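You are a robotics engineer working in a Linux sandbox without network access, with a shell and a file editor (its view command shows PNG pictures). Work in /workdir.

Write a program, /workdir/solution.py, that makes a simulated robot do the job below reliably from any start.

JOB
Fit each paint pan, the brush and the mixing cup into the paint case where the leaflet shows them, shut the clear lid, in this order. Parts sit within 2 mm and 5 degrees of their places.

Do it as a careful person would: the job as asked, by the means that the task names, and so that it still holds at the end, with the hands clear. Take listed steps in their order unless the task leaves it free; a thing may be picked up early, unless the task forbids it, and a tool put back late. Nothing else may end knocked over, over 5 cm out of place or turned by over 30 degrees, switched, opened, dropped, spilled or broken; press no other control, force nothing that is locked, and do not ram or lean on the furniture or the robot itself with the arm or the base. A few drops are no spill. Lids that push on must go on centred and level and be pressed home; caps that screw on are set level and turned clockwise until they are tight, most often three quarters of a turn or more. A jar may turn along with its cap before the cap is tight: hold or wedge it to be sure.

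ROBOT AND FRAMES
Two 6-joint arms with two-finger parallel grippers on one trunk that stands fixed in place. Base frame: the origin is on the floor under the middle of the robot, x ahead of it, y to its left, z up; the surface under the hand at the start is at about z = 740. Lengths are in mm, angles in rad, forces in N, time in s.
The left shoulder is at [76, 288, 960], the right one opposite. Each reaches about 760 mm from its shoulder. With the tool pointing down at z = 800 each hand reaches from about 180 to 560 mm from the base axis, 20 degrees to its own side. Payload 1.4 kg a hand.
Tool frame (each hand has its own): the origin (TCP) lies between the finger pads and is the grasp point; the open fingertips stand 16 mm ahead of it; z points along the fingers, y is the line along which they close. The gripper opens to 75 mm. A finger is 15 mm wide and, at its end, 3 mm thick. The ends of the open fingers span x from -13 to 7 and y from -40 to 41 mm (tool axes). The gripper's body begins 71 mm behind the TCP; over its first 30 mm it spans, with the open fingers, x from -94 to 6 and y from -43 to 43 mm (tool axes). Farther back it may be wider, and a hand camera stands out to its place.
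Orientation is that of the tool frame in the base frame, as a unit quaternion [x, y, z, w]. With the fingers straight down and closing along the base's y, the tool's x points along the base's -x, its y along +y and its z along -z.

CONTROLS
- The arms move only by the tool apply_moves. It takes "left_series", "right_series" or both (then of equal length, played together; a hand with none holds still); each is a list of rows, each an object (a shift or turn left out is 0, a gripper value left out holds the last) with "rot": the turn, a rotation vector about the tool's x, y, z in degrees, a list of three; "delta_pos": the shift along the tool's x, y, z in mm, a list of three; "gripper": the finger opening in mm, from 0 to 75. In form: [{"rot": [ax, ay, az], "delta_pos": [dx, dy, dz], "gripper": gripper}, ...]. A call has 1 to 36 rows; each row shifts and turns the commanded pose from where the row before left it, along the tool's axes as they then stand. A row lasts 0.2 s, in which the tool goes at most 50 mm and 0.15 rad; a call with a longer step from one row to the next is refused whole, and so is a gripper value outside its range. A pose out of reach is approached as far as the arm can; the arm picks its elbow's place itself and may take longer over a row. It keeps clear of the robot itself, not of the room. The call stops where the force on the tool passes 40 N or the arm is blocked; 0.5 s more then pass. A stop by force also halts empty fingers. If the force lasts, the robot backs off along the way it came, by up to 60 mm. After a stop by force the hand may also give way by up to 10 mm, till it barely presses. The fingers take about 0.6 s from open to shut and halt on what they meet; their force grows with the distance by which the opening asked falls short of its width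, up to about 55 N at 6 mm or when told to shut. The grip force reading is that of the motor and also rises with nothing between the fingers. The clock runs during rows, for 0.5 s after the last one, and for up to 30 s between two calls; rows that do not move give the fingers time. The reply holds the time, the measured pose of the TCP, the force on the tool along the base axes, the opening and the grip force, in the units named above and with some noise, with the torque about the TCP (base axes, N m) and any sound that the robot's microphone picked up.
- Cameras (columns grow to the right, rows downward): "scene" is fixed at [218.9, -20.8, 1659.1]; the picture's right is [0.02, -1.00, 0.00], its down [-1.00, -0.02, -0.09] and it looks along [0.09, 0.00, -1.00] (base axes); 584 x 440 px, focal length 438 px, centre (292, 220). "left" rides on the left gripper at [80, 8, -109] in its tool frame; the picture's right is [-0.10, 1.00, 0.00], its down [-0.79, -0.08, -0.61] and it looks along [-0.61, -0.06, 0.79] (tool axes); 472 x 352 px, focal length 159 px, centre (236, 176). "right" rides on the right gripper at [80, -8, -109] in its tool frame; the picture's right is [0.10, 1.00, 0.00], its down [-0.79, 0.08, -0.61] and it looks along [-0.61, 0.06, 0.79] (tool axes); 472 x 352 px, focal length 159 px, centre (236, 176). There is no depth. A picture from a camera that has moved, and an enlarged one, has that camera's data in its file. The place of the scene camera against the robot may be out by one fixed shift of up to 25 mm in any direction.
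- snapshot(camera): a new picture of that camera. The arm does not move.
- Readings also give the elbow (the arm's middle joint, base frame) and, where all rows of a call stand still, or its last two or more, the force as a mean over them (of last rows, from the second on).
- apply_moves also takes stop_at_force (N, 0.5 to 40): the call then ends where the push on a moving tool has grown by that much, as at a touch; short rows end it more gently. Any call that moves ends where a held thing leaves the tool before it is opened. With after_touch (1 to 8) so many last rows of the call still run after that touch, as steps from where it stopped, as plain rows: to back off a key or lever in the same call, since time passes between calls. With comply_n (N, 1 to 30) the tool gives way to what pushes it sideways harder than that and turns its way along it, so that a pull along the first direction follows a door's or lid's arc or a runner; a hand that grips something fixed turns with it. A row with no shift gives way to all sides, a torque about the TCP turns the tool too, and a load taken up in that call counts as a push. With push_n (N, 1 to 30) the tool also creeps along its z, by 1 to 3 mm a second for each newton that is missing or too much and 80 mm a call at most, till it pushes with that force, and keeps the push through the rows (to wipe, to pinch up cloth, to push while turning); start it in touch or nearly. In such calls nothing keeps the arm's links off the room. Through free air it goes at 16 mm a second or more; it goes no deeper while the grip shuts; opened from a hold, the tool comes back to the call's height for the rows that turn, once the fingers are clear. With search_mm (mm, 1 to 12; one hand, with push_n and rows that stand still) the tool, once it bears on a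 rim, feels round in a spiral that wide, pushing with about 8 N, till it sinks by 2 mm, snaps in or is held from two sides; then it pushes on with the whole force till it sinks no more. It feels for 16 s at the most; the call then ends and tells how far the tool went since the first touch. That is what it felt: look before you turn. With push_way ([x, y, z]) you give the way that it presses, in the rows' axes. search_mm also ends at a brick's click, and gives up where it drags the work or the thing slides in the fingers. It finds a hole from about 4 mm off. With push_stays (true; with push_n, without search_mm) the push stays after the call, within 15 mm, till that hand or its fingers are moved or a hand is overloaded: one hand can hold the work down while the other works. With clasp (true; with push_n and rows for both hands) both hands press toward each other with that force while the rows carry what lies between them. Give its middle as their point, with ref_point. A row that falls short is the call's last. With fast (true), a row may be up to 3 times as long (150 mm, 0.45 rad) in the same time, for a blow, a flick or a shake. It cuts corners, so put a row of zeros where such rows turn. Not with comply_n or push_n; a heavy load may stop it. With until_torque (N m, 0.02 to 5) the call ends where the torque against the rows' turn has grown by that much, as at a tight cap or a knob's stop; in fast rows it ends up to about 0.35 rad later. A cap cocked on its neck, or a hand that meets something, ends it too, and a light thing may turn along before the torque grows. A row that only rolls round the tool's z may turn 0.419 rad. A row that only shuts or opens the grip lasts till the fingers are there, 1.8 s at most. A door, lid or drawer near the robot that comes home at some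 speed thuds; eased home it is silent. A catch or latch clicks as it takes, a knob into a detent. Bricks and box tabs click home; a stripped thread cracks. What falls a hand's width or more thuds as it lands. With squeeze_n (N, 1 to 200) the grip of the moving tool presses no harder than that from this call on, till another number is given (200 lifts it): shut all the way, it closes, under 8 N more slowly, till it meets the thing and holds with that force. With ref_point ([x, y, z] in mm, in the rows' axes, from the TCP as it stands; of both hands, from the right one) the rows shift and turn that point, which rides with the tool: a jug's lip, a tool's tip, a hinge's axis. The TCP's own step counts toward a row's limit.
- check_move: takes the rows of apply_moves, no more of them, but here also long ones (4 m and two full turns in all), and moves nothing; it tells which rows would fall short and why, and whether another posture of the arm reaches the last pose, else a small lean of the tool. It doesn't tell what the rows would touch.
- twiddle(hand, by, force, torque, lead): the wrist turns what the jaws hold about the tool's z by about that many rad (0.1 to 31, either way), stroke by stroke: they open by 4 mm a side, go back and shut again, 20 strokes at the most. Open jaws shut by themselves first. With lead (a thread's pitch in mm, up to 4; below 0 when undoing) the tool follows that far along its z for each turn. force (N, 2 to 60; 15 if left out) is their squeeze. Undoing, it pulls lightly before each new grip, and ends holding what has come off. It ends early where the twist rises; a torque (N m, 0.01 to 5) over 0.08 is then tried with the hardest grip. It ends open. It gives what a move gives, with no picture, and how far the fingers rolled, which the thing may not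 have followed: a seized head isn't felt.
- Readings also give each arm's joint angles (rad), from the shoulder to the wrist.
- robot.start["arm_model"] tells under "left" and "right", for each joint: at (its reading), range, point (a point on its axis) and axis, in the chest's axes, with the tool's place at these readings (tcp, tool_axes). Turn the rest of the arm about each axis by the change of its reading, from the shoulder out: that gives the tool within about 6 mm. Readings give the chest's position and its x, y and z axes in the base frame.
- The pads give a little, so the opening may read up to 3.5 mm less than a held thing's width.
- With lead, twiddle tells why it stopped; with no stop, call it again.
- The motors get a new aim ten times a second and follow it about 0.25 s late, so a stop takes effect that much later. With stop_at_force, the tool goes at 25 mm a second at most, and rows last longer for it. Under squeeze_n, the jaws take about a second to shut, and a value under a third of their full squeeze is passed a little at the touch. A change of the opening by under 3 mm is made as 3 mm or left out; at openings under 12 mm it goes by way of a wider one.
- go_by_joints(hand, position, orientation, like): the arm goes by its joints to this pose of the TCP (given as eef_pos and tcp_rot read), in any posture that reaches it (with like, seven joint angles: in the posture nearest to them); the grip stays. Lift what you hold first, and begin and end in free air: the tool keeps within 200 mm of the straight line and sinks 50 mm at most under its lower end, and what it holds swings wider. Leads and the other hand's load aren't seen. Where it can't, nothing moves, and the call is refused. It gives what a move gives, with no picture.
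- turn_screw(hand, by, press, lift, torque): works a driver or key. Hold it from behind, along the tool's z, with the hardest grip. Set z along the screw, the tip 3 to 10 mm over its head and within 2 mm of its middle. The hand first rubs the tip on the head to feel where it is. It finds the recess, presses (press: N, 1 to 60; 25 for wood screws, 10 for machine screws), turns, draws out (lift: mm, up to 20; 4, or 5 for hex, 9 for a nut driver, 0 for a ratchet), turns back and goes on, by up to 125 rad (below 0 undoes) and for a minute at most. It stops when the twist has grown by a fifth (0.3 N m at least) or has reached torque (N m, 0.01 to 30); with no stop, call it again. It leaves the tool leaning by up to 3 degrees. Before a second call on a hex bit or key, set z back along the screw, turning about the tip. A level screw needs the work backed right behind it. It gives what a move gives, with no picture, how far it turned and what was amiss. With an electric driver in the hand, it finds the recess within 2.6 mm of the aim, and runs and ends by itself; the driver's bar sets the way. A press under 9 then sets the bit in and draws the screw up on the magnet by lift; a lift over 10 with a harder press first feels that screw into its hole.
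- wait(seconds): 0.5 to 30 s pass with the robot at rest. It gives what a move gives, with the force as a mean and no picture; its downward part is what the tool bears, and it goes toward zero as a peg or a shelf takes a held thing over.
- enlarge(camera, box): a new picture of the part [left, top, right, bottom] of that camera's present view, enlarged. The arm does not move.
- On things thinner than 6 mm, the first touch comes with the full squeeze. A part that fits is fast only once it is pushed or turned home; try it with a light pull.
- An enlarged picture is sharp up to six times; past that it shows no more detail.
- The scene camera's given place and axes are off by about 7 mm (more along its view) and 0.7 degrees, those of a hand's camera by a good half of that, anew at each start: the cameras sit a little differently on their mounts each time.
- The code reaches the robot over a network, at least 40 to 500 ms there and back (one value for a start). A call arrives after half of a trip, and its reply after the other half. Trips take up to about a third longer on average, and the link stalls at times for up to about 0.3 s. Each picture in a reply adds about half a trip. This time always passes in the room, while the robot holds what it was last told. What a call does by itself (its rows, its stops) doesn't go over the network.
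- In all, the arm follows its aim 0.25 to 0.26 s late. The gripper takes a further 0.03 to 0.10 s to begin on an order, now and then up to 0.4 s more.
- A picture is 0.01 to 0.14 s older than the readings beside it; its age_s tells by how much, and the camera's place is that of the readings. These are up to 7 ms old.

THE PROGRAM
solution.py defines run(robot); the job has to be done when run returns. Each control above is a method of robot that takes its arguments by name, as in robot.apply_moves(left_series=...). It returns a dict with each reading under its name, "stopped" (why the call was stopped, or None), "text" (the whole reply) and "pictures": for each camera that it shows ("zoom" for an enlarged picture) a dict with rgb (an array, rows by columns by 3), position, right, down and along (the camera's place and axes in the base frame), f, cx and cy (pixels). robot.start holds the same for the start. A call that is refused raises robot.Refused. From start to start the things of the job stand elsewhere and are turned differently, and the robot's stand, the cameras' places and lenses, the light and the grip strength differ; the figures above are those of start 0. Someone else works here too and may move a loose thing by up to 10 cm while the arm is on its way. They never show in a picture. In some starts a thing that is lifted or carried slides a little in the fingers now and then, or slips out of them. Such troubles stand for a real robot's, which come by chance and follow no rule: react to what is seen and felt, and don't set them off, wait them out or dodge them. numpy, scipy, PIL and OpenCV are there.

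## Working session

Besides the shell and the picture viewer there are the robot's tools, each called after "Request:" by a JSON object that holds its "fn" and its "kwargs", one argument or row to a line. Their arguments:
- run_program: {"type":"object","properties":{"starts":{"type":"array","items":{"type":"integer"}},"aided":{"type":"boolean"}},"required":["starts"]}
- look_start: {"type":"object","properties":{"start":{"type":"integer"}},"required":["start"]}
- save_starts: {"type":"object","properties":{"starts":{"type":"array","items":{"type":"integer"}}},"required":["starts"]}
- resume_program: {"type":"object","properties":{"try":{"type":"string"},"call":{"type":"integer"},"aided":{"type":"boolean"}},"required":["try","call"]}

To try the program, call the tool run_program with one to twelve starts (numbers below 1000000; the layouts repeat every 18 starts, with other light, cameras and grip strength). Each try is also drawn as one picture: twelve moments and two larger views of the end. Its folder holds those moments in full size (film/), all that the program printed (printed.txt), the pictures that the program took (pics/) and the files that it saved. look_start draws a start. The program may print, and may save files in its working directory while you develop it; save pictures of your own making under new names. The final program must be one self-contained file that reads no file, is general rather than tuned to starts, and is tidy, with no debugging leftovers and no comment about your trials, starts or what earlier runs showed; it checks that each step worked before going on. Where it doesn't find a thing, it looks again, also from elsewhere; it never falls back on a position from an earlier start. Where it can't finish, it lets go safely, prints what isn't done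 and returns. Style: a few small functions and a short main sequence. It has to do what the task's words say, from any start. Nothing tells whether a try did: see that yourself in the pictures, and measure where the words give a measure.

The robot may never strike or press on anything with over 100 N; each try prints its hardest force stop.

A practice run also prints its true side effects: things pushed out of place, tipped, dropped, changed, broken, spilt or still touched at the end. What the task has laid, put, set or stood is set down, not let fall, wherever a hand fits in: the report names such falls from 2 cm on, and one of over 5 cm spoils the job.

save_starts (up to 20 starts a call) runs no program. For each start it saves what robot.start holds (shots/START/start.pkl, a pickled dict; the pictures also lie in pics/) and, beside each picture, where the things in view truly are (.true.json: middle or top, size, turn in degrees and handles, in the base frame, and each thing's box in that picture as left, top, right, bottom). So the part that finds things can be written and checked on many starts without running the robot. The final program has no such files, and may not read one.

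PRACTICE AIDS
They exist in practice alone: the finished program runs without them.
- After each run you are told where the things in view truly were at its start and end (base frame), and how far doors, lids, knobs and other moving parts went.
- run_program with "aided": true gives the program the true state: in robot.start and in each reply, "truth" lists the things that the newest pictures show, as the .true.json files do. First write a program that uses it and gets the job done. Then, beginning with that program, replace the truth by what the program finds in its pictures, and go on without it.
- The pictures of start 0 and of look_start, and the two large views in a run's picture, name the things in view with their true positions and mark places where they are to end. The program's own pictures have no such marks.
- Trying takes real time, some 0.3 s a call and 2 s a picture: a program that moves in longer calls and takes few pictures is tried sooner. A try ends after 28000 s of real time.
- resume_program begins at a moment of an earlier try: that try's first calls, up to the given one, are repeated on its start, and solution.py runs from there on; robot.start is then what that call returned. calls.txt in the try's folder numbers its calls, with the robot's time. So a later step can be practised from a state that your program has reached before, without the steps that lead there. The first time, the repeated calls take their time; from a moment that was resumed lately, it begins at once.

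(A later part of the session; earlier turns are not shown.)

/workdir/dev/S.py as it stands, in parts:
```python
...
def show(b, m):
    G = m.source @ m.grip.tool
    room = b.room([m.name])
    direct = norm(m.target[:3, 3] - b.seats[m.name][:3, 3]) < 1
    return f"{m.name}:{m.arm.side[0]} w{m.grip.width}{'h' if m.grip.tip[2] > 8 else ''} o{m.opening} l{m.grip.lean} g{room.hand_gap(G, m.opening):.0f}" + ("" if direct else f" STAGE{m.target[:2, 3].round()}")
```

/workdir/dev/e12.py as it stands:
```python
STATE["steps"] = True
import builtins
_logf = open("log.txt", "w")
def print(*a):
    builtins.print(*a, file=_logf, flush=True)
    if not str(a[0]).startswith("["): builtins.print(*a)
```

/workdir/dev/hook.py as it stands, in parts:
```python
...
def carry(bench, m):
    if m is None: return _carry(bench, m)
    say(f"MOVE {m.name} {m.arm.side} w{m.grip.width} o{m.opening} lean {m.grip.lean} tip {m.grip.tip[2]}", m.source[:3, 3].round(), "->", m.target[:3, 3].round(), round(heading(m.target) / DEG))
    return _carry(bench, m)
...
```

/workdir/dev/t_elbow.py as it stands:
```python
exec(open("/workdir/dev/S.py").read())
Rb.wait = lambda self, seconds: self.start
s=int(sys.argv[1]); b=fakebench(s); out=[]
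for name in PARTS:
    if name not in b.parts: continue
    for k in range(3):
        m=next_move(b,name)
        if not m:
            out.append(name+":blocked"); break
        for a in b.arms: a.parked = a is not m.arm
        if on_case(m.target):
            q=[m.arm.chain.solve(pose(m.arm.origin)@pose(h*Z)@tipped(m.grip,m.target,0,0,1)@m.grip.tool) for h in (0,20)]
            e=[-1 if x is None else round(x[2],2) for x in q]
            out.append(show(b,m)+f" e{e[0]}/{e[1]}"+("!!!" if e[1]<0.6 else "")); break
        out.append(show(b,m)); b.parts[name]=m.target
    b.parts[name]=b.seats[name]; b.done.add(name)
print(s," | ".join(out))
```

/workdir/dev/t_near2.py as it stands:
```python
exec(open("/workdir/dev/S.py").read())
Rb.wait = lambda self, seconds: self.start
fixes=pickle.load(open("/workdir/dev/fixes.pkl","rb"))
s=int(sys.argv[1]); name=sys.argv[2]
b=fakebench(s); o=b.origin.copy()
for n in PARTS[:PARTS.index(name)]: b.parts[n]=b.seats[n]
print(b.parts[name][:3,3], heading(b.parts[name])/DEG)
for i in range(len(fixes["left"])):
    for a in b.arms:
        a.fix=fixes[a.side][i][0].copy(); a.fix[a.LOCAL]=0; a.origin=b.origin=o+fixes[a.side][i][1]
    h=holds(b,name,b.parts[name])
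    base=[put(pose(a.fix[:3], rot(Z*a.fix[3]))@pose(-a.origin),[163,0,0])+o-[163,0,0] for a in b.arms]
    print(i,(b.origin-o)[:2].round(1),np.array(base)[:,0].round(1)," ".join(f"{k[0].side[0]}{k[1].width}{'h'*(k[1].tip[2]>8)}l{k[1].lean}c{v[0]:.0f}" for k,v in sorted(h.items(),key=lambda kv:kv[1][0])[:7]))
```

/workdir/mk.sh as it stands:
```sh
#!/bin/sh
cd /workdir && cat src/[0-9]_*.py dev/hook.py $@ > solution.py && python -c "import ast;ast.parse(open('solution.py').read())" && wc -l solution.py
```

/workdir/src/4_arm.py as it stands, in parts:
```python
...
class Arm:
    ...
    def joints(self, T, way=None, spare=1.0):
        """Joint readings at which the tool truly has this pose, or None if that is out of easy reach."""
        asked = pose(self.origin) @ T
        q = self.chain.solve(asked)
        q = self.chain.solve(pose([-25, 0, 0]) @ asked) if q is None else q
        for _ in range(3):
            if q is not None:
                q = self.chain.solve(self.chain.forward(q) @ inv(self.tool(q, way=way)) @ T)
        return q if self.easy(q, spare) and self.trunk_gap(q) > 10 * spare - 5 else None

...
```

```bash
cd /workdir && sed -i 's/self.trunk_gap(q) > 10 \* spare - 5/self.trunk_gap(q) > 10 * spare/' src/4_arm.py && sed -i "s/{'h' if m.grip.tip\[2\] > 8 else ''}/{'h' if m.grip.tip[2] > 8 else 't' if m.grip.rest[0] > 1 else ''}/" dev/S.py && time (seq 0 17 | OMP_NUM_THREADS=1 xargs -P 2 -n 1 python dev/t_elbow.py | sort -n > view/plan_new2.txt); python - <<'E'
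import re,difflib
A=open("/workdir/view/plan_new.txt").read().splitlines();B=open("/workdir/view/plan_new2.txt").read().splitlines()
for a,b in zip(A,B):
    s=a.split()[0]; a=[re.sub(r" +"," ",re.sub(r" e[\d./-]+","",x)) for x in a.split(" ",1)[1].split(" | ")]; b=[re.sub(r" +"," ",re.sub(r" e[\d./-]+","",x)) for x in b.split(" ",1)[1].split(" | ")]
    for t,i,j,k,l in difflib.SequenceMatcher(None,a,b).get_opcodes():
        if t!="equal": print(s,a[i:j],"\n   ->",b[k:l])
E
(OMP_NUM_THREADS=1 python dev/t_near2.py 1 yellow > /tmp/a.txt &  OMP_NUM_THREADS=1 python dev/t_near2.py 8 brown > /tmp/b.txt; wait); for f in /tmp/a.txt /tmp/b.txt; do sed 's/.*] //' $f | cut -d' ' -f1 | sort | uniq -c; done
```

```text
0 ['brown:r w36 o48 l0 g8'] 
   -> ['brown:l w24 o40 l-12 g8 STAGE[-180. -30.]', 'brown:r w36 o52 l-12 g8']
1 ['yellow:r w36h o52 l-30 g3 STAGE[-180. -90.]'] 
   -> ['yellow:r w36 o52 l-12 g8 STAGE[-180. -90.]']
1 ['black:r w36 o52 l-12 g7'] 
   -> ['black:r w36 o52 l-12 g8']
2 ['red:l w36 o52 l-30 g6'] 
   -> ['red:l w36 o52 l-12 g8']
2 ['brown:r w24h o40 l-30 g7 STAGE[-180. -90.]', 'brown:l w36 o52 l0 g8'] 
   -> ['brown:r w24 o40 l-12 g8 STAGE[-180. -60.]', 'brown:l w36 o52 l-12 g8']
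2 ['brush:l w12 o28 l0 g2'] 
   -> ['brush:l w12 o28 l-12 g2']
8 ['green:l w24 o40 l-22 g7 STAGE[-90. 60.]', 'green:l w36 o52 l0 g8'] 
   -> ['green:l w36 o52 l-12 g8']
8 ['purple:l w24 o40 l0 g8 STAGE[-90. 60.]'] 
   -> ['purple:l w36 o52 l-12 g8 STAGE[-90. 60.]']
8 ['brown:l w36 o52 l-36 g7 STAGE[-90. 60.]'] 
   -> ['brown:l w24 o40 l-22 g8 STAGE[-90. 60.]']
9 ['brush:l w12 o28 l0 g2'] 
   -> ['brush:l w12 o28 l12 g2']
10 ['yellow:l w36 o52 l0 g8', 'green:l w36 o52 l0 g8'] 
   -> ['yellow:l w36 o52 l12 g8', 'green:l w36 o52 l-12 g8']
12 ['red:r w36 o44 l30 g2 STAGE[-120. -120.]'] 
   -> ['red:r w36 o52 l36 g8 STAGE[-120. -120.]']
13 ['brush:l w12 o28 l-22 g2 STAGE[-120. 120.]'] 
   -> ['brush:l w12 o28 l-12 g2 STAGE[-120. 120.]']
14 ['blue:l w36 o52 l-22 g8 STAGE[-90. 60.]', 'blue:l w36 o52 l0 g8'] 
   -> ['blue:l w36 o52 l-12 g8']
15 ['black:l w36 o48 l12 g5'] 
   -> ['black:l w36 o52 l22 g8']
17 ['brown:l w24h o40 l30 g11', 'black:l w24h o40 l36 g10'] 
   -> ['brown:l w36t o52 l36 g8!!!', 'black:l w36t o52 l-22 g8!!!']
      1 44.0
      3 r24l-12c4
      2 r24l-22c4
      3 r24l-22c5
     18 r36l-12c3
      1 r36l-12c4
      7 r36l-22c4
      1 -40.0
      5 l24l-12c4
      1 l24l-22c5
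      1 l24l-30c5
     26 l36l-22c4
      1 l36l-22c5
real	3m10.002s
user	5m7.181s
sys	0m39.195s
```

```bash
cd /workdir && sed -i 's/tip {m.grip.tip\[2\]}"/tip {m.grip.tip[2]} rest {m.grip.rest[0]}"/' dev/hook.py && ./mk.sh dev/e12.py && awk 'length>130{print FILENAME": "FNR}' src/*.py
```

```text
1647 solution.py
src/4_arm.py: 257
```

Request:
{"fn": "run_program", "kwargs": {
  "starts": [127,143,125,107,128,98],
  "aided": true
}}

```text
start 127: the program ran to its end; ended at 1198 s after 457 calls; force stops 0; side effects: none; picture: runs/047_start127/film.png
truly, at the start (base frame, mm): red paint pan middle [436.0, -264.0, 747.0], turned 178.0 degrees; orange paint pan middle [519.0, 155.0, 747.0], turned -94.0 degrees; yellow paint pan middle [213.0, -135.0, 747.0], turned 44.0 degrees; green paint pan middle [531.0, 86.0, 747.0], turned -81.0 degrees; blue paint pan middle [329.0, 19.0, 747.0], turned -52.0 degrees; purple paint pan middle [309.0, -270.0, 747.0], turned -70.0 degrees; brown paint pan middle [418.0, 214.0, 747.0], turned -103.0 degrees; black paint pan middle [254.0, 18.0, 747.0], turned 4.0 degrees; paint brush middle [430.0, -372.0, 746.0], turned 175.0 degrees; mixing cup middle [300.0, -165.0, 748.0], turned -140.0 degrees; clear lid middle [501.0, -50.0, 787.0], turned to 130.0 degrees (shut 0.0, open 130.0); paint case middle [415.0, -50.0, 749.0], turned -90.0 degrees; leaflet middle [680.0, 42.0, 873.0], turned -91.0 degrees
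truly, at the end (base frame, mm): red paint pan middle [434.0, 48.0, 756.0], turned 90.0 degrees; orange paint pan middle [435.0, 20.0, 756.0], turned -90.0 degrees; yellow paint pan middle [434.0, -8.0, 756.0], turned 90.0 degrees; green paint pan middle [434.0, -36.0, 756.0], turned 90.0 degrees; blue paint pan middle [434.0, -65.0, 756.0], turned -90.0 degrees; purple paint pan middle [434.0, -93.0, 756.0], turned 90.0 degrees; brown paint pan middle [434.0, -120.0, 756.0], turned -90.0 degrees; black paint pan middle [434.0, -148.0, 756.0], turned 90.0 degrees; paint brush middle [392.0, -21.0, 758.0], turned -90.0 degrees; mixing cup middle [391.0, -136.0, 757.0], turned -153.0 degrees; clear lid middle [414.0, -51.0, 765.0], turned to -0.0 degrees (shut 0.0, open 130.0); paint case middle [414.0, -51.0, 749.0], turned -90.0 degrees
truly, parts that move: clear lid turns from 0 (shut) to 130 (open) degrees: 130 at the start, -0 to 130 on the way, -0 at the end
Done: all parts are in their places and the lid is shut.

start 143: the program ran to its end; ended at 1324 s after 515 calls; force stops 0; side effects: none; picture: runs/047_start143/film.png
truly, at the start (base frame, mm): red paint pan middle [633.0, -203.0, 747.0], turned 163.0 degrees; orange paint pan middle [415.0, 197.0, 747.0], turned -80.0 degrees; yellow paint pan middle [486.0, -123.0, 747.0], turned 175.0 degrees; green paint pan middle [602.0, 303.0, 747.0], turned 25.0 degrees; blue paint pan middle [429.0, 371.0, 747.0], turned 100.0 degrees; purple paint pan middle [389.0, 3.0, 747.0], turned -86.0 degrees; brown paint pan middle [518.0, 291.0, 747.0], turned 49.0 degrees; black paint pan middle [481.0, 165.0, 747.0], turned 45.0 degrees; paint brush middle [428.0, 283.0, 746.0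], turned -35.0 degrees; mixing cup middle [718.0, -247.0, 748.0], turned 65.0 degrees; clear lid middle [651.0, 100.0, 787.0], turned to 130.0 degrees (shut 0.0, open 130.0); paint case middle [565.0, 100.0, 749.0], turned -90.0 degrees; leaflet middle [774.0, 185.0, 873.0], turned -94.0 degrees
truly, at the end (base frame, mm): red paint pan middle [586.0, 197.0, 756.0], turned -90.0 degrees; orange paint pan middle [586.0, 169.0, 756.0], turned 90.0 degrees; yellow paint pan middle [586.0, 141.0, 756.0], turned 90.0 degrees; green paint pan middle [586.0, 114.0, 756.0], turned -90.0 degrees; blue paint pan middle [585.0, 85.0, 756.0], turned -90.0 degrees; purple paint pan middle [586.0, 57.0, 756.0], turned -90.0 degrees; brown paint pan middle [586.0, 29.0, 756.0], turned -90.0 degrees; black paint pan middle [585.0, 1.0, 756.0], turned 90.0 degrees; paint brush middle [542.0, 127.0, 758.0], turned -90.0 degrees; mixing cup middle [542.0, 13.0, 757.0], turned 85.0 degrees; clear lid middle [564.0, 99.0, 765.0], turned to -0.0 degrees (shut 0.0, open 130.0)
truly, parts that move: clear lid turns from 0 (shut) to 130 (open) degrees: 130 at the start, -0 to 130 on the way, -0 at the end
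Trying again: the right arm was stopped: stopped in row 11 (right hand): the held thing left the tool; the commanded pose is now the measured one.
Trying again: the arm did not arrive.
Done: all parts are in their places and the lid is shut.

start 125: the program ran to its end; ended at 1350 s after 474 calls; force stops 0; side effects: none; picture: runs/047_start125/film.png
truly, at the start (base frame, mm): red paint pan middle [633.0, -203.0, 747.0], turned 163.0 degrees; orange paint pan middle [415.0, 197.0, 747.0], turned -80.0 degrees; yellow paint pan middle [486.0, -123.0, 747.0], turned 175.0 degrees; green paint pan middle [602.0, 303.0, 747.0], turned 25.0 degrees; blue paint pan middle [429.0, 371.0, 747.0], turned 100.0 degrees; purple paint pan middle [389.0, 3.0, 747.0], turned -86.0 degrees; brown paint pan middle [518.0, 291.0, 747.0], turned 49.0 degrees; black paint pan middle [481.0, 165.0, 747.0], turned 45.0 degrees; paint brush middle [428.0, 283.0, 746.0], turned -35.0 degrees; mixing cup middle [718.0, -247.0, 748.0], turned 65.0 degrees; clear lid middle [651.0, 100.0, 787.0], turned to 130.0 degrees (shut 0.0, open 130.0)
truly, at the end (base frame, mm): red paint pan middle [586.0, 197.0, 756.0], turned -90.0 degrees; orange paint pan middle [586.0, 169.0, 756.0], turned 90.0 degrees; yellow paint pan middle [586.0, 141.0, 756.0], turned 90.0 degrees; green paint pan middle [586.0, 113.0, 756.0], turned -90.0 degrees; blue paint pan middle [586.0, 85.0, 756.0], turned -90.0 degrees; purple paint pan middle [586.0, 57.0, 756.0], turned -90.0 degrees; brown paint pan middle [586.0, 29.0, 756.0], turned -90.0 degrees; black paint pan middle [585.0, 1.0, 756.0], turned 90.0 degrees; paint brush middle [543.0, 127.0, 758.0], turned -90.0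 degrees; mixing cup middle [543.0, 14.0, 757.0], turned 79.0 degrees; clear lid middle [565.0, 99.0, 765.0], turned to -0.0 degrees (shut 0.0, open 130.0)
truly, parts that move: clear lid turns from 0 (shut) to 130 (open) degrees: 130 at the start, -0 to 130 on the way, -0 at the end
Done: all parts are in their places and the lid is shut.

start 107: the program ran to its end; ended at 1196 s after 460 calls; force stops 0; side effects: none; picture: runs/047_start107/film.png
truly, at the start (base frame, mm): red paint pan middle [633.0, -203.0, 747.0], turned 163.0 degrees; orange paint pan middle [415.0, 197.0, 747.0], turned -80.0 degrees; yellow paint pan middle [486.0, -123.0, 747.0], turned 175.0 degrees; green paint pan middle [602.0, 303.0, 747.0], turned 25.0 degrees; blue paint pan middle [429.0, 371.0, 747.0], turned 100.0 degrees; purple paint pan middle [389.0, 3.0, 747.0], turned -86.0 degrees; brown paint pan middle [518.0, 291.0, 747.0], turned 49.0 degrees; black paint pan middle [481.0, 165.0, 747.0], turned 45.0 degrees; paint brush middle [428.0, 283.0, 746.0], turned -35.0 degrees; mixing cup middle [718.0, -247.0, 748.0], turned 65.0 degrees; clear lid middle [651.0, 100.0, 787.0], turned to 130.0 degrees (shut 0.0, open 130.0); paint case middle [565.0, 100.0, 749.0], turned -90.0 degrees; leaflet middle [774.0, 185.0, 873.0], turned -94.0 degrees
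truly, at the end (base frame, mm): red paint pan middle [586.0, 197.0, 756.0], turned -90.0 degrees; orange paint pan middle [586.0, 169.0, 756.0], turned 90.0 degrees; yellow paint pan middle [586.0, 141.0, 756.0], turned 90.0 degrees; green paint pan middle [586.0, 113.0, 756.0], turned -90.0 degrees; blue paint pan middle [586.0, 85.0, 756.0], turned -90.0 degrees; purple paint pan middle [586.0, 57.0, 756.0], turned -90.0 degrees; brown paint pan middle [586.0, 29.0, 756.0], turned -90.0 degrees; black paint pan middle [585.0, 2.0, 756.0], turned -90.0 degrees; paint brush middle [542.0, 126.0, 758.0], turned -90.0 degrees; mixing cup middle [542.0, 13.0, 757.0], turned 86.0 degrees; clear lid middle [565.0, 99.0, 765.0], turned to -0.0 degrees (shut 0.0, open 130.0)
truly, parts that move: clear lid turns from 0 (shut) to 130 (open) degrees: 130 at the start, -0 to 130 on the way, -0 at the end
Done: all parts are in their places and the lid is shut.

start 128: the program ran to its end; ended at 1110 s after 449 calls; force stops 0; side effects: none; picture: runs/047_start128/film.png
truly, at the start (base frame, mm): red paint pan middle [228.0, 178.0, 747.0], turned 28.0 degrees; orange paint pan middle [367.0, 303.0, 747.0], turned 79.0 degrees; yellow paint pan middle [508.0, -58.0, 747.0], turned -94.0 degrees; green paint pan middle [283.0, 266.0, 747.0], turned 55.0 degrees; blue paint pan middle [488.0, 371.0, 747.0], turned -43.0 degrees; purple paint pan middle [379.0, -191.0, 747.0], turned 147.0 degrees; brown paint pan middle [213.0, 8.0, 747.0], turned 60.0 degrees; black paint pan middle [354.0, 450.0, 747.0], turned -80.0 degrees; paint brush middle [231.0, 427.0, 746.0], turned 112.0 degrees; mixing cup middle [318.0, -161.0, 748.0], turned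 64.0 degrees; clear lid middle [501.0, 100.0, 787.0], turned to 130.0 degrees (shut 0.0, open 130.0); paint case middle [415.0, 100.0, 749.0], turned -90.0 degrees
truly, at the end (base frame, mm): red paint pan middle [435.0, 199.0, 756.0], turned -90.0 degrees; orange paint pan middle [434.0, 170.0, 756.0], turned -90.0 degrees; yellow paint pan middle [435.0, 143.0, 756.0], turned -90.0 degrees; green paint pan middle [435.0, 115.0, 756.0], turned -90.0 degrees; blue paint pan middle [435.0, 87.0, 756.0], turned -90.0 degrees; purple paint pan middle [434.0, 59.0, 756.0], turned 90.0 degrees; brown paint pan middle [435.0, 31.0, 756.0], turned 90.0 degrees; black paint pan middle [435.0, 3.0, 756.0], turned 90.0 degrees; paint brush middle [391.0, 128.0, 758.0], turned -90.0 degrees; mixing cup middle [391.0, 15.0, 757.0], turned 2.0 degrees; clear lid middle [414.0, 101.0, 765.0], turned to -0.0 degrees (shut 0.0, open 130.0); paint case middle [414.0, 101.0, 749.0], turned -90.0 degrees
truly, parts that move: clear lid turns from 0 (shut) to 130 (open) degrees: 130 at the start, -0 to 130 on the way, -0 at the end
Done: all parts are in their places and the lid is shut.

start 98: the program ran to its end; ended at 1022 s after 426 calls; force stops 0; side effects: none; picture: runs/047_start98/film.png
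truly, at the start (base frame, mm): red paint pan middle [471.0, -209.0, 747.0], turned -151.0 degrees; orange paint pan middle [340.0, 222.0, 747.0], turned -85.0 degrees; yellow paint pan middle [367.0, -271.0, 747.0], turned -174.0 degrees; green paint pan middle [225.0, 319.0, 747.0], turned -36.0 degrees; blue paint pan middle [348.0, 454.0, 747.0], turned -120.0 degrees; purple paint pan middle [224.0, 64.0, 747.0], turned 0.0 degrees; brown paint pan middle [210.0, 220.0, 747.0], turned -40.0 degrees; black paint pan middle [326.0, 363.0, 747.0], turned -90.0 degrees; paint brush middle [440.0, 293.0, 746.0], turned -60.0 degrees; mixing cup middle [289.0, -169.0, 748.0], turned 97.0 degrees; clear lid middle [501.0, 50.0, 787.0], turned to 130.0 degrees (shut 0.0, open 130.0); paint case middle [415.0, 50.0, 749.0], turned -90.0 degrees; leaflet middle [646.0, 99.0, 873.0], turned -91.0 degrees
truly, at the end (base frame, mm): red paint pan middle [435.0, 147.0, 756.0], turned 90.0 degrees; orange paint pan middle [434.0, 120.0, 756.0], turned -90.0 degrees; yellow paint pan middle [434.0, 91.0, 756.0], turned 90.0 degrees; green paint pan middle [434.0, 63.0, 756.0], turned -90.0 degrees; blue paint pan middle [435.0, 36.0, 756.0], turned 90.0 degrees; purple paint pan middle [435.0, 8.0, 756.0], turned -90.0 degrees; brown paint pan middle [435.0, -21.0, 756.0], turned -90.0 degrees; black paint pan middle [435.0, -49.0, 756.0], turned 90.0 degrees; paint brush middle [392.0, 78.0, 758.0], turned -90.0 degrees; mixing cup middle [391.0, -37.0, 757.0], turned 19.0 degrees; clear lid middle [414.0, 49.0, 765.0], turned to -0.0 degrees (shut 0.0, open 130.0); paint case middle [414.0, 49.0, 749.0], turned -90.0 degrees
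truly, parts that move: clear lid turns from 0 (shut) to 130 (open) degrees: 130 at the start, -0 to 130 on the way, -0 at the end
Done: all parts are in their places and the lid is shut.
```

```bash
cd /workdir && cp final_cc1a.py solution.py; grep -n -B9 -A12 "Trying again" runs/047_start143/log.txt | cut -c1-210 | head -70; for s in 143 125 107; do echo == $s; grep -A16 "rest 3.2" runs/047_start$s/log.txt | grep -v "lower\|sight_loose\|route" | cut -c1-200; done
```

```text
129-[803s #97] MOVE black right w36 o52 lean -36 tip 7.5 rest 1 [-118. -151.  -16.] -> [ 20. -98.  -6.] -90
130-[828s #98]   cal right False [-0.  0. -0.  0.  0.  0.]
131-[828s #99]    sight_loose black [-118.9 -146.2  -17.6] yaw -90.0 tilt [-0.1 -0.4] | guess [-118.2 -150.6  -16. ] sh 1.00 op 52.0 true [-117. -149.  -16.] yaw 90.0 tilt 0.0
132-[833s #99]        lower want [-118.9 -155.6    7. ] got [-119.7 -155.9    3.1] F [-1.4, -1.8, 3.6]
133-[834s #100]    sight_loose black [-119.  -146.5  -18.3] yaw -90.2 tilt [-0.1 -0.2] | guess [-118.9 -146.2  -17.6] sh 1.00 op 52.0 true [-117. -149.  -16.] yaw 90.0 tilt 0.0
134-[838s #100]        lower want [-119.  -155.9    6.2] got [-118.8 -155.6    4.1] F [0.8, -0.8, 2.8]
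135-[839s #101]    sight_loose black [-119.  -146.4  -18. ] yaw -90.2 tilt [-0.  -0.2] | guess [-119.  -146.5  -18.3] sh 1.00 op 52.0 true [-117. -149.  -16.] yaw 90.0 tilt 0.0
136-[843s #101]        lower want [-119.  -155.8    6.6] got [-120.5 -156.4    4.6] F [0.1, -1.4, 3.3]
137-[844s #102]    sight_loose black [-118.9 -146.4  -18.1] yaw -90.2 tilt [-0.  -0.2] | guess [-119.  -146.4  -18. ] sh 1.00 op 52.0 true [-117. -149.  -16.] yaw 90.0 tilt 0.0
138:Trying again: the right arm was stopped: stopped in row 11 (right hand): the held thing left the tool; the commanded pose is now the measured one.
139-[856s #102] MOVE black left w36 o52 lean 36 tip 7.5 rest 3.2 [-119. -146.  -16.] -> [ 20. -98.  -6.] -90
140-[880s #104]    sight_loose black None | guess [-119.3 -146.5  -15.9] sh 0.07 op 52.0 true [-122. -176.  -16.] yaw 138.0 tilt 0.0
141-[882s #104] MOVE black left w36 o52 lean 36 tip 7.5 rest 3.2 [-123. -178.  -16.] -> [ 20. -98.  -6.] -90
142-[890s #106]    sight_loose black [-122.1 -176.3  -14.9] yaw -41.9 tilt [0.3 0. ] | guess [-122.7 -177.8  -16. ] sh 1.00 op 52.0 true [-122. -176.  -16.] yaw 138.0 tilt 0.0
143-[894s #106]        lower want [-129.1 -170.     9.7] got [-120.5 -168.9    4.8] F [0.9, 0.0, 4.0]
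144-[895s #107]    sight_loose black [-122.1 -177.   -15.1] yaw -41.6 tilt [-0.1  0.3] | guess [-122.1 -176.3  -14.9] sh 1.00 op 52.0 true [-122. -176.  -16.] yaw 138.0 tilt 0.0
145-[899s #107]        lower want [-129.1 -170.7    9.5] got [-124.4 -171.2    6.5] F [0.1, 1.5, 3.1]
146-[900s #108]    sight_loose black [-120.9 -176.3  -15.1] yaw -41.5 tilt [-0.1  0.3] | guess [-122.1 -177.   -15.1] sh 1.00 op 52.0 true [-122. -176.  -16.] yaw 138.0 tilt 0.0
147-[904s #108]        lower want [-128.  -170.     9.5] got [-123.8 -170.3    7.2] F [0.6, 1.0, 3.2]
148-[905s #109]    sight_loose black [-117.5 -170.6  -15.3] yaw -42.5 tilt [-0.   0.3] | guess [-120.9 -176.3  -15.1] sh 1.00 op 52.0 true [-118. -169.  -16.] yaw 137.0 tilt 0.0
149:Trying again: the arm did not arrive.
150-[942s #110] MOVE black right w36 o52 lean -36 tip 7.5 rest 3.2 [-129. -184.  -16.] -> [ 20. -98.  -6.] -90
151-[961s #111]   cal right True [ 1.6   8.24  4.45  1.08 -0.12  0.1 ]
152-[961s #112]    sight_loose black None | guess [-129.4 -183.5  -16. ] sh 0.28 op 52.0 true [-134. -185.  -16.] yaw 136.0 tilt 0.0
153-[964s #112] MOVE black left w36 o52 lean 36 tip 7.5 rest 3.2 [-135. -173.  -16.] -> [ 20. -98.  -6.] -90
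154-[983s #114]    sight_loose black [-134.1 -185.   -15.2] yaw -44.0 tilt [0.1 0.2] | guess [-134.8 -173.4  -16. ] sh 1.00 op 52.0 true [-134. -185.  -16.] yaw 136.0 tilt 0.0
155-[985s #114] MOVE black left w36 o52 lean 36 tip 7.5 rest 3.2 [-134. -185.  -15.] -> [ 20. -98.  -6.] -90
156-[987s #116]    sight_loose black [-134.5 -184.9  -15.5] yaw -44.1 tilt [0.2 0.2] | guess [-134.1 -185.   -15.2] sh 1.00 op 52.0 true [-134. -185.  -16.] yaw 136.0 tilt 0.0
157-[992s #116]        lower want [-141.3 -178.4    9.1] got [-147.8 -180.1   13.1] F [0.2, 1.5, 3.3]
158-[993s #117]    sight_loose black [-133.8 -186.1  -14.9] yaw -44.0 tilt [-0.1  0.5] | guess [-134.5 -184.9  -15.5] sh 1.00 op 52.0 true [-134. -185.  -16.] yaw 136.0 tilt 0.0
159-[997s #117]        lower want [-140.6 -179.5    9.7] got [-142.4 -182.1   14.7] F [0.8, 0.4, 3.5]
160-[998s #118]    sight_loose black [-134.  -186.   -14.9] yaw -44.1 tilt [0.  0.3] | guess [-133.8 -186.   -14.9] sh 1.00 op 52.0 true [-134. -185.  -16.] yaw 136.0 tilt 0.0
161-[1002s #118]        lower want [-140.7 -179.4    9.7] got [-143.2 -182.3   12.5] F [1.4, -0.4, 4.1]
== 143
[673s #86] MOVE brown left w36 o52 lean 30 tip 7.5 rest 3.2 [-49. 190. -16.] -> [ 20. -70.  -6.] -90
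[714s #91]    sight_held brown [ 26.1 -71.3  22.5] yaw -90.6 tilt [-7.2 10.4] | guess [ 25.9 -71.1  22.3] sh 1.00 op 35.1 true [ 26. -70.  18.] yaw -91.0 tilt 12.0
[720s #91]        slide_in want [ 10.6 -71.8   0.7] got [ 19.3 -72.9   0.1] yaw -90.6 tilt [-5.7 10.6] F [2.7, 1.2, 2.4]
[723s #91]        slide_in want [ 13.6 -57.7  -5.3] got [ 19.9 -71.2  -0.8] yaw -90.4 tilt [-5.9  9.9] F [-1.8, 1.3, 3.4]
[725s #91]        slide_in want [ 13.9 -62.5 -10.7] got [ 19.6 -72.2  -0.8] yaw -90.5 tilt [-5.9 10.1] F [-4.7, 3.1, 4.7]
[728s #91]        slide_in want [ 17.5 -67.5  -8.5] got [ 20.2 -69.9  -4.6] yaw -90.0 tilt [-5.2  2.3] F [-13.7, 5.8, 1.3]
[728s #92]    sight_held brown [ 20.4 -73.4  -4.6] yaw -91.1 tilt [-4.7  6.7] | guess [ 20.6 -69.7  -4.3] sh 0.70 op 35.1 true [ 19. -70.  -7.] yaw -90.0 tilt 6.0
[735s #93]    in_seat brown [ 20.3 -70.   -6.9] yaw 90.0 tilt [-0.1 -0.5] | guess [ 20.  -70.   -6.5] sh 0.99 op 44.1 true [ 21. -70.  -7.] yaw -90.0 tilt 0.0
[735s #93] MOVE black left w24 o40 lean 22 tip 7.5 rest 1 [-84.  65. -16.] -> [-120. -150.  -16.] -90
--
[856s #102] MOVE black left w36 o52 lean 36 tip 7.5 rest 3.2 [-119. -146.  -16.] -> [ 20. -98.  -6.] -90
[882s #104] MOVE black left w36 o52 lean 36 tip 7.5 rest 3.2 [-123. -178.  -16.] -> [ 20. -98.  -6.] -90
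Trying again: the arm did not arrive.
[942s #110] MOVE black right w36 o52 lean -36 tip 7.5 rest 3.2 [-129. -184.  -16.] -> [ 20. -98.  -6.] -90
[961s #111]   cal right True [ 1.6   8.24  4.45  1.08 -0.12  0.1 ]
[964s #112] MOVE black left w36 o52 lean 36 tip 7.5 rest 3.2 [-135. -173.  -16.] -> [ 20. -98.  -6.] -90
[985s #114] MOVE black left w36 o52 lean 36 tip 7.5 rest 3.2 [-134. -185.  -15.] -> [ 20. -98.  -6.] -90
[1016s #121]    sight_held black [  23.2 -101.9   25.7] yaw -90.6 tilt [-6.8 10.3] | guess [  23.  -101.8   25.6] sh 1.00 op 34.9 true [  23. -100.   21.] yaw 90.0 tilt 12.0
[1022s #121]        slide_in want [ 10.4 -99.9  -1.7] got [  19.4 -100.    -1. ] yaw -90.6 tilt [-6.   9.9] F [1.7, 1.4, 1.7]
[1024s #121]        slide_in want [ 13.3 -85.4  -9.6] got [ 20.7 -97.5  -3.2] yaw -90.1 tilt [-6.4  8.4] F [-6.0, 0.8, 2.1]
[1026s #121]        slide_in want [ 13.7 -90.5 -11.9] got [ 20.6 -98.6  -3.2] yaw -90.3 tilt [-6.3  8.6] F [0.7, 0.0, 3.4]
[1030s #121]        slide_in want [ 17.5 -95.5  -8.7] got [ 20.2 -99.4  -4.6] yaw -90.6 tilt [-5.2  2.7] F [-15.0, 5.6, 1.9]
[1030s #122]    sight_held black [ 20.4 -98.8  -4.9] yaw -90.7 tilt [-5.1  2.4] | guess [ 20.4 -98.8  -4.8] sh 1.00 op 34.9 true [ 20. -98.  -7.] yaw 90.0 tilt 6.0
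[1036s #123]    in_seat black [ 19.9 -97.8  -6.5] yaw 90.0 tilt [-0.1 -0. ] | guess [ 20.  -98.   -6.5] sh 1.00 op 43.9 true [ 20. -98.  -7.] yaw 90.0 tilt 0.0
[1036s #123] MOVE brush left w12 o28 lean 12 tip -4 rest 1 [-142.  245.  -10.] -> [-23.  28.   2.] -90
== 125
[667s #77] MOVE brown left w36 o52 lean 30 tip 7.5 rest 3.2 [-47. 191. -16.] -> [ 20. -70.  -6.] -90
[712s #82]    sight_held brown [ 25.  -71.1  21.3] yaw -90.6 tilt [-6.8 10.4] | guess [ 25.1 -71.2  21.2] sh 1.00 op 35.0 true [ 25. -70.  16.] yaw -90.0 tilt 12.0
[720s #82]        slide_in want [ 10.5 -71.8  -2.3] got [ 18.2 -71.3  -0.6] yaw -90.5 tilt [-5.2 10. ] F [2.2, -0.9, 1.8]
[723s #82]        slide_in want [ 13.7 -57.6  -8.3] got [ 19.6 -67.1  -3.4] yaw -90.0 tilt [-5.9  7.9] F [1.1, -0.9, 1.4]
[724s #82]        slide_in want [ 13.9 -62.6 -10.6] got [ 19.8 -68.3  -4.3] yaw -90.2 tilt [-6.   8.2] F [4.5, -1.4, 3.7]
[728s #82]        slide_in want [ 18.3 -67.8  -7.7] got [ 19.9 -69.9  -4.7] yaw -89.9 tilt [-4.7  2.1] F [-14.2, 5.9, 1.6]
[728s #83]    sight_held brown [ 19.9 -70.2  -3.6] yaw -91.8 tilt [-3.7  6.6] | guess [ 20.4 -69.6  -4.7] sh 0.69 op 35.0 true [ 19. -69.  -7.] yaw -90.0 tilt 5.0
[736s #84]   cal left True [-3.77 -3.02 -1.03  0.11  0.31 -0.38]
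[736s #84]    in_seat brown [ 20.2 -70.   -6.9] yaw 90.1 tilt [ 0.1 -0.4] | guess [ 20.  -70.   -6.5] sh 0.99 op 43.9 true [ 20. -70.  -7.] yaw -90.0 tilt 0.0
[736s #84] MOVE black left w36 o52 lean 22 tip 7.5 rest 1 [-165. -124.  -16.] -> [-120. -150.  -16.] -45
[768s #86] search black
== 107
[646s #87] MOVE brown left w36 o52 lean 30 tip 7.5 rest 3.2 [-46. 193. -16.] -> [ 20. -70.  -6.] -90
[688s #92]    sight_held brown [ 25.8 -67.7  21.7] yaw -90.4 tilt [-7.1  9.9] | guess [ 26.1 -67.8  21.7] sh 1.00 op 35.0 true [ 24. -67.  17.] yaw -90.0 tilt 12.0
[694s #92]        slide_in want [ 10.6 -71.9  -0.8] got [ 20.2 -72.5   0.9] yaw -90.6 tilt [-5.8 10.3] F [7.9, -2.0, 2.4]
[697s #92]        slide_in want [ 13.6 -57.6  -6.9] got [ 21.1 -71.   -0.1] yaw -90.4 tilt [-6.   9.7] F [3.4, 0.0, 3.9]
[699s #92]        slide_in want [ 13.8 -62.4 -10.8] got [ 20.6 -71.8  -0.2] yaw -90.4 tilt [-5.9 10. ] F [5.1, 0.2, 5.0]
[702s #92]        slide_in want [ 17.1 -67.3  -9. ] got [ 20.  -71.8   1.2] yaw -90.0 tilt [-5.1  2.9] F [-15.1, 6.2, 3.4]
[702s #93]    sight_held brown [ 20.  -71.5   1.3] yaw -90.0 tilt [-5.1  2.9] | guess [ 20.1 -71.4   1.3] sh 1.00 op 35.0 true [ 20. -71.  -1.] yaw -90.0 tilt 6.0
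[708s #95]    sight_held brown [ 19.7 -73.4  13.7] yaw -90.1 tilt [-5.8  9.8] | guess [ 19.6 -73.5  13.7] sh 1.00 op 35.0 true [ 19. -72.   9.] yaw -90.0 tilt 11.0
[714s #95]        slide_in want [  6.9 -71.9   0.4] got [ 19.2 -71.1  -0.8] yaw -90.6 tilt [-6.   9.9] F [-9.7, 2.7, 1.8]
[717s #95]        slide_in want [ 10.8 -53.5  -7.3] got [ 20.7 -66.9  -2.7] yaw -90.1 tilt [-6.5  7.7] F [-5.4, 0.6, 2.0]
[719s #95]        slide_in want [ 11.3 -60.  -12.1] got [ 21.1 -68.3  -2.5] yaw -90.3 tilt [-6.6  8. ] F [-1.7, 0.2, 3.4]
```

```bash
cd /workdir && ls && wc -l src/*.py && awk 'length>130{print FILENAME": "FNR": "length}' src/*.py && sed -n 245,270p src/4_arm.py
```

```text
dev
final_177c.py
final_cc1a.py
final_ef58.py
mk.sh
pics
runs
shots
solution.py
src
src_177c
src_cc1a
start0
view
  142 src/1_geometry.py
  121 src/2_views.py
  264 src/3_things.py
  266 src/4_arm.py
  201 src/5_bench.py
   93 src/6_survey.py
  262 src/7_job.py
  187 src/8_lid.py
 1536 total
src/4_arm.py: 257: 131

    def measure_fingers(self, views):
        """Sets the camera's place on the hand by the open fingertips, if they stand out in these views from different poses."""
        tips = np.array([[6.0, s * (self.opening / 2 + 1.8), 15.5] for s in (-1, 1)])
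        light, view = np.max([v.rgb.max(2) for v in views], 0), views[0]
        mount = self.mount @ pose(R=rot(self.fix[self.MOUNT]))
        dark = cv2.morphologyEx((light < 0.55 * np.median(light[:40]) + 15).astype("u1"), cv2.MORPH_OPEN, np.ones((3, 3)))
        rays, middle = [], dark.shape[1] // 2
        for first, half in ((0, dark[:, :middle]), (middle, dark[:, middle:])):
            labels = cv2.connectedComponents(half)[1]
            rows, columns = np.nonzero(labels == np.argmax(np.bincount(labels[half > 0], minlength=1)))
            apex = np.array([first + columns[rows <= rows.min() + 2].mean(), rows.min()])
            around = sample(light, apex + np.r_[grid(range(-12, 13, 3), [-4, -8], [0]), grid([-15, 15], [0, 3], [0])][None, :, :2])
            if around.min() < 1.5 * sample(light, apex + [[[0, 6]]]).max():
                return False
            rays.append(mount[:3, :3] @ np.r_[(apex - view.centre) / view.f, 1])
        depths = np.linalg.lstsq(np.column_stack([-rays[0], rays[1]]), tips[1] - tips[0], rcond=None)[0]
        place = np.mean(tips - depths[:, None] * rays, 0)
        if norm(place - self.mount[:3, 3]) > 30 or norm(np.diff(tips - depths[:, None] * rays, axis=0)) > 3:
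            return False
        self.mount[:3, 3] = place
        return True
```

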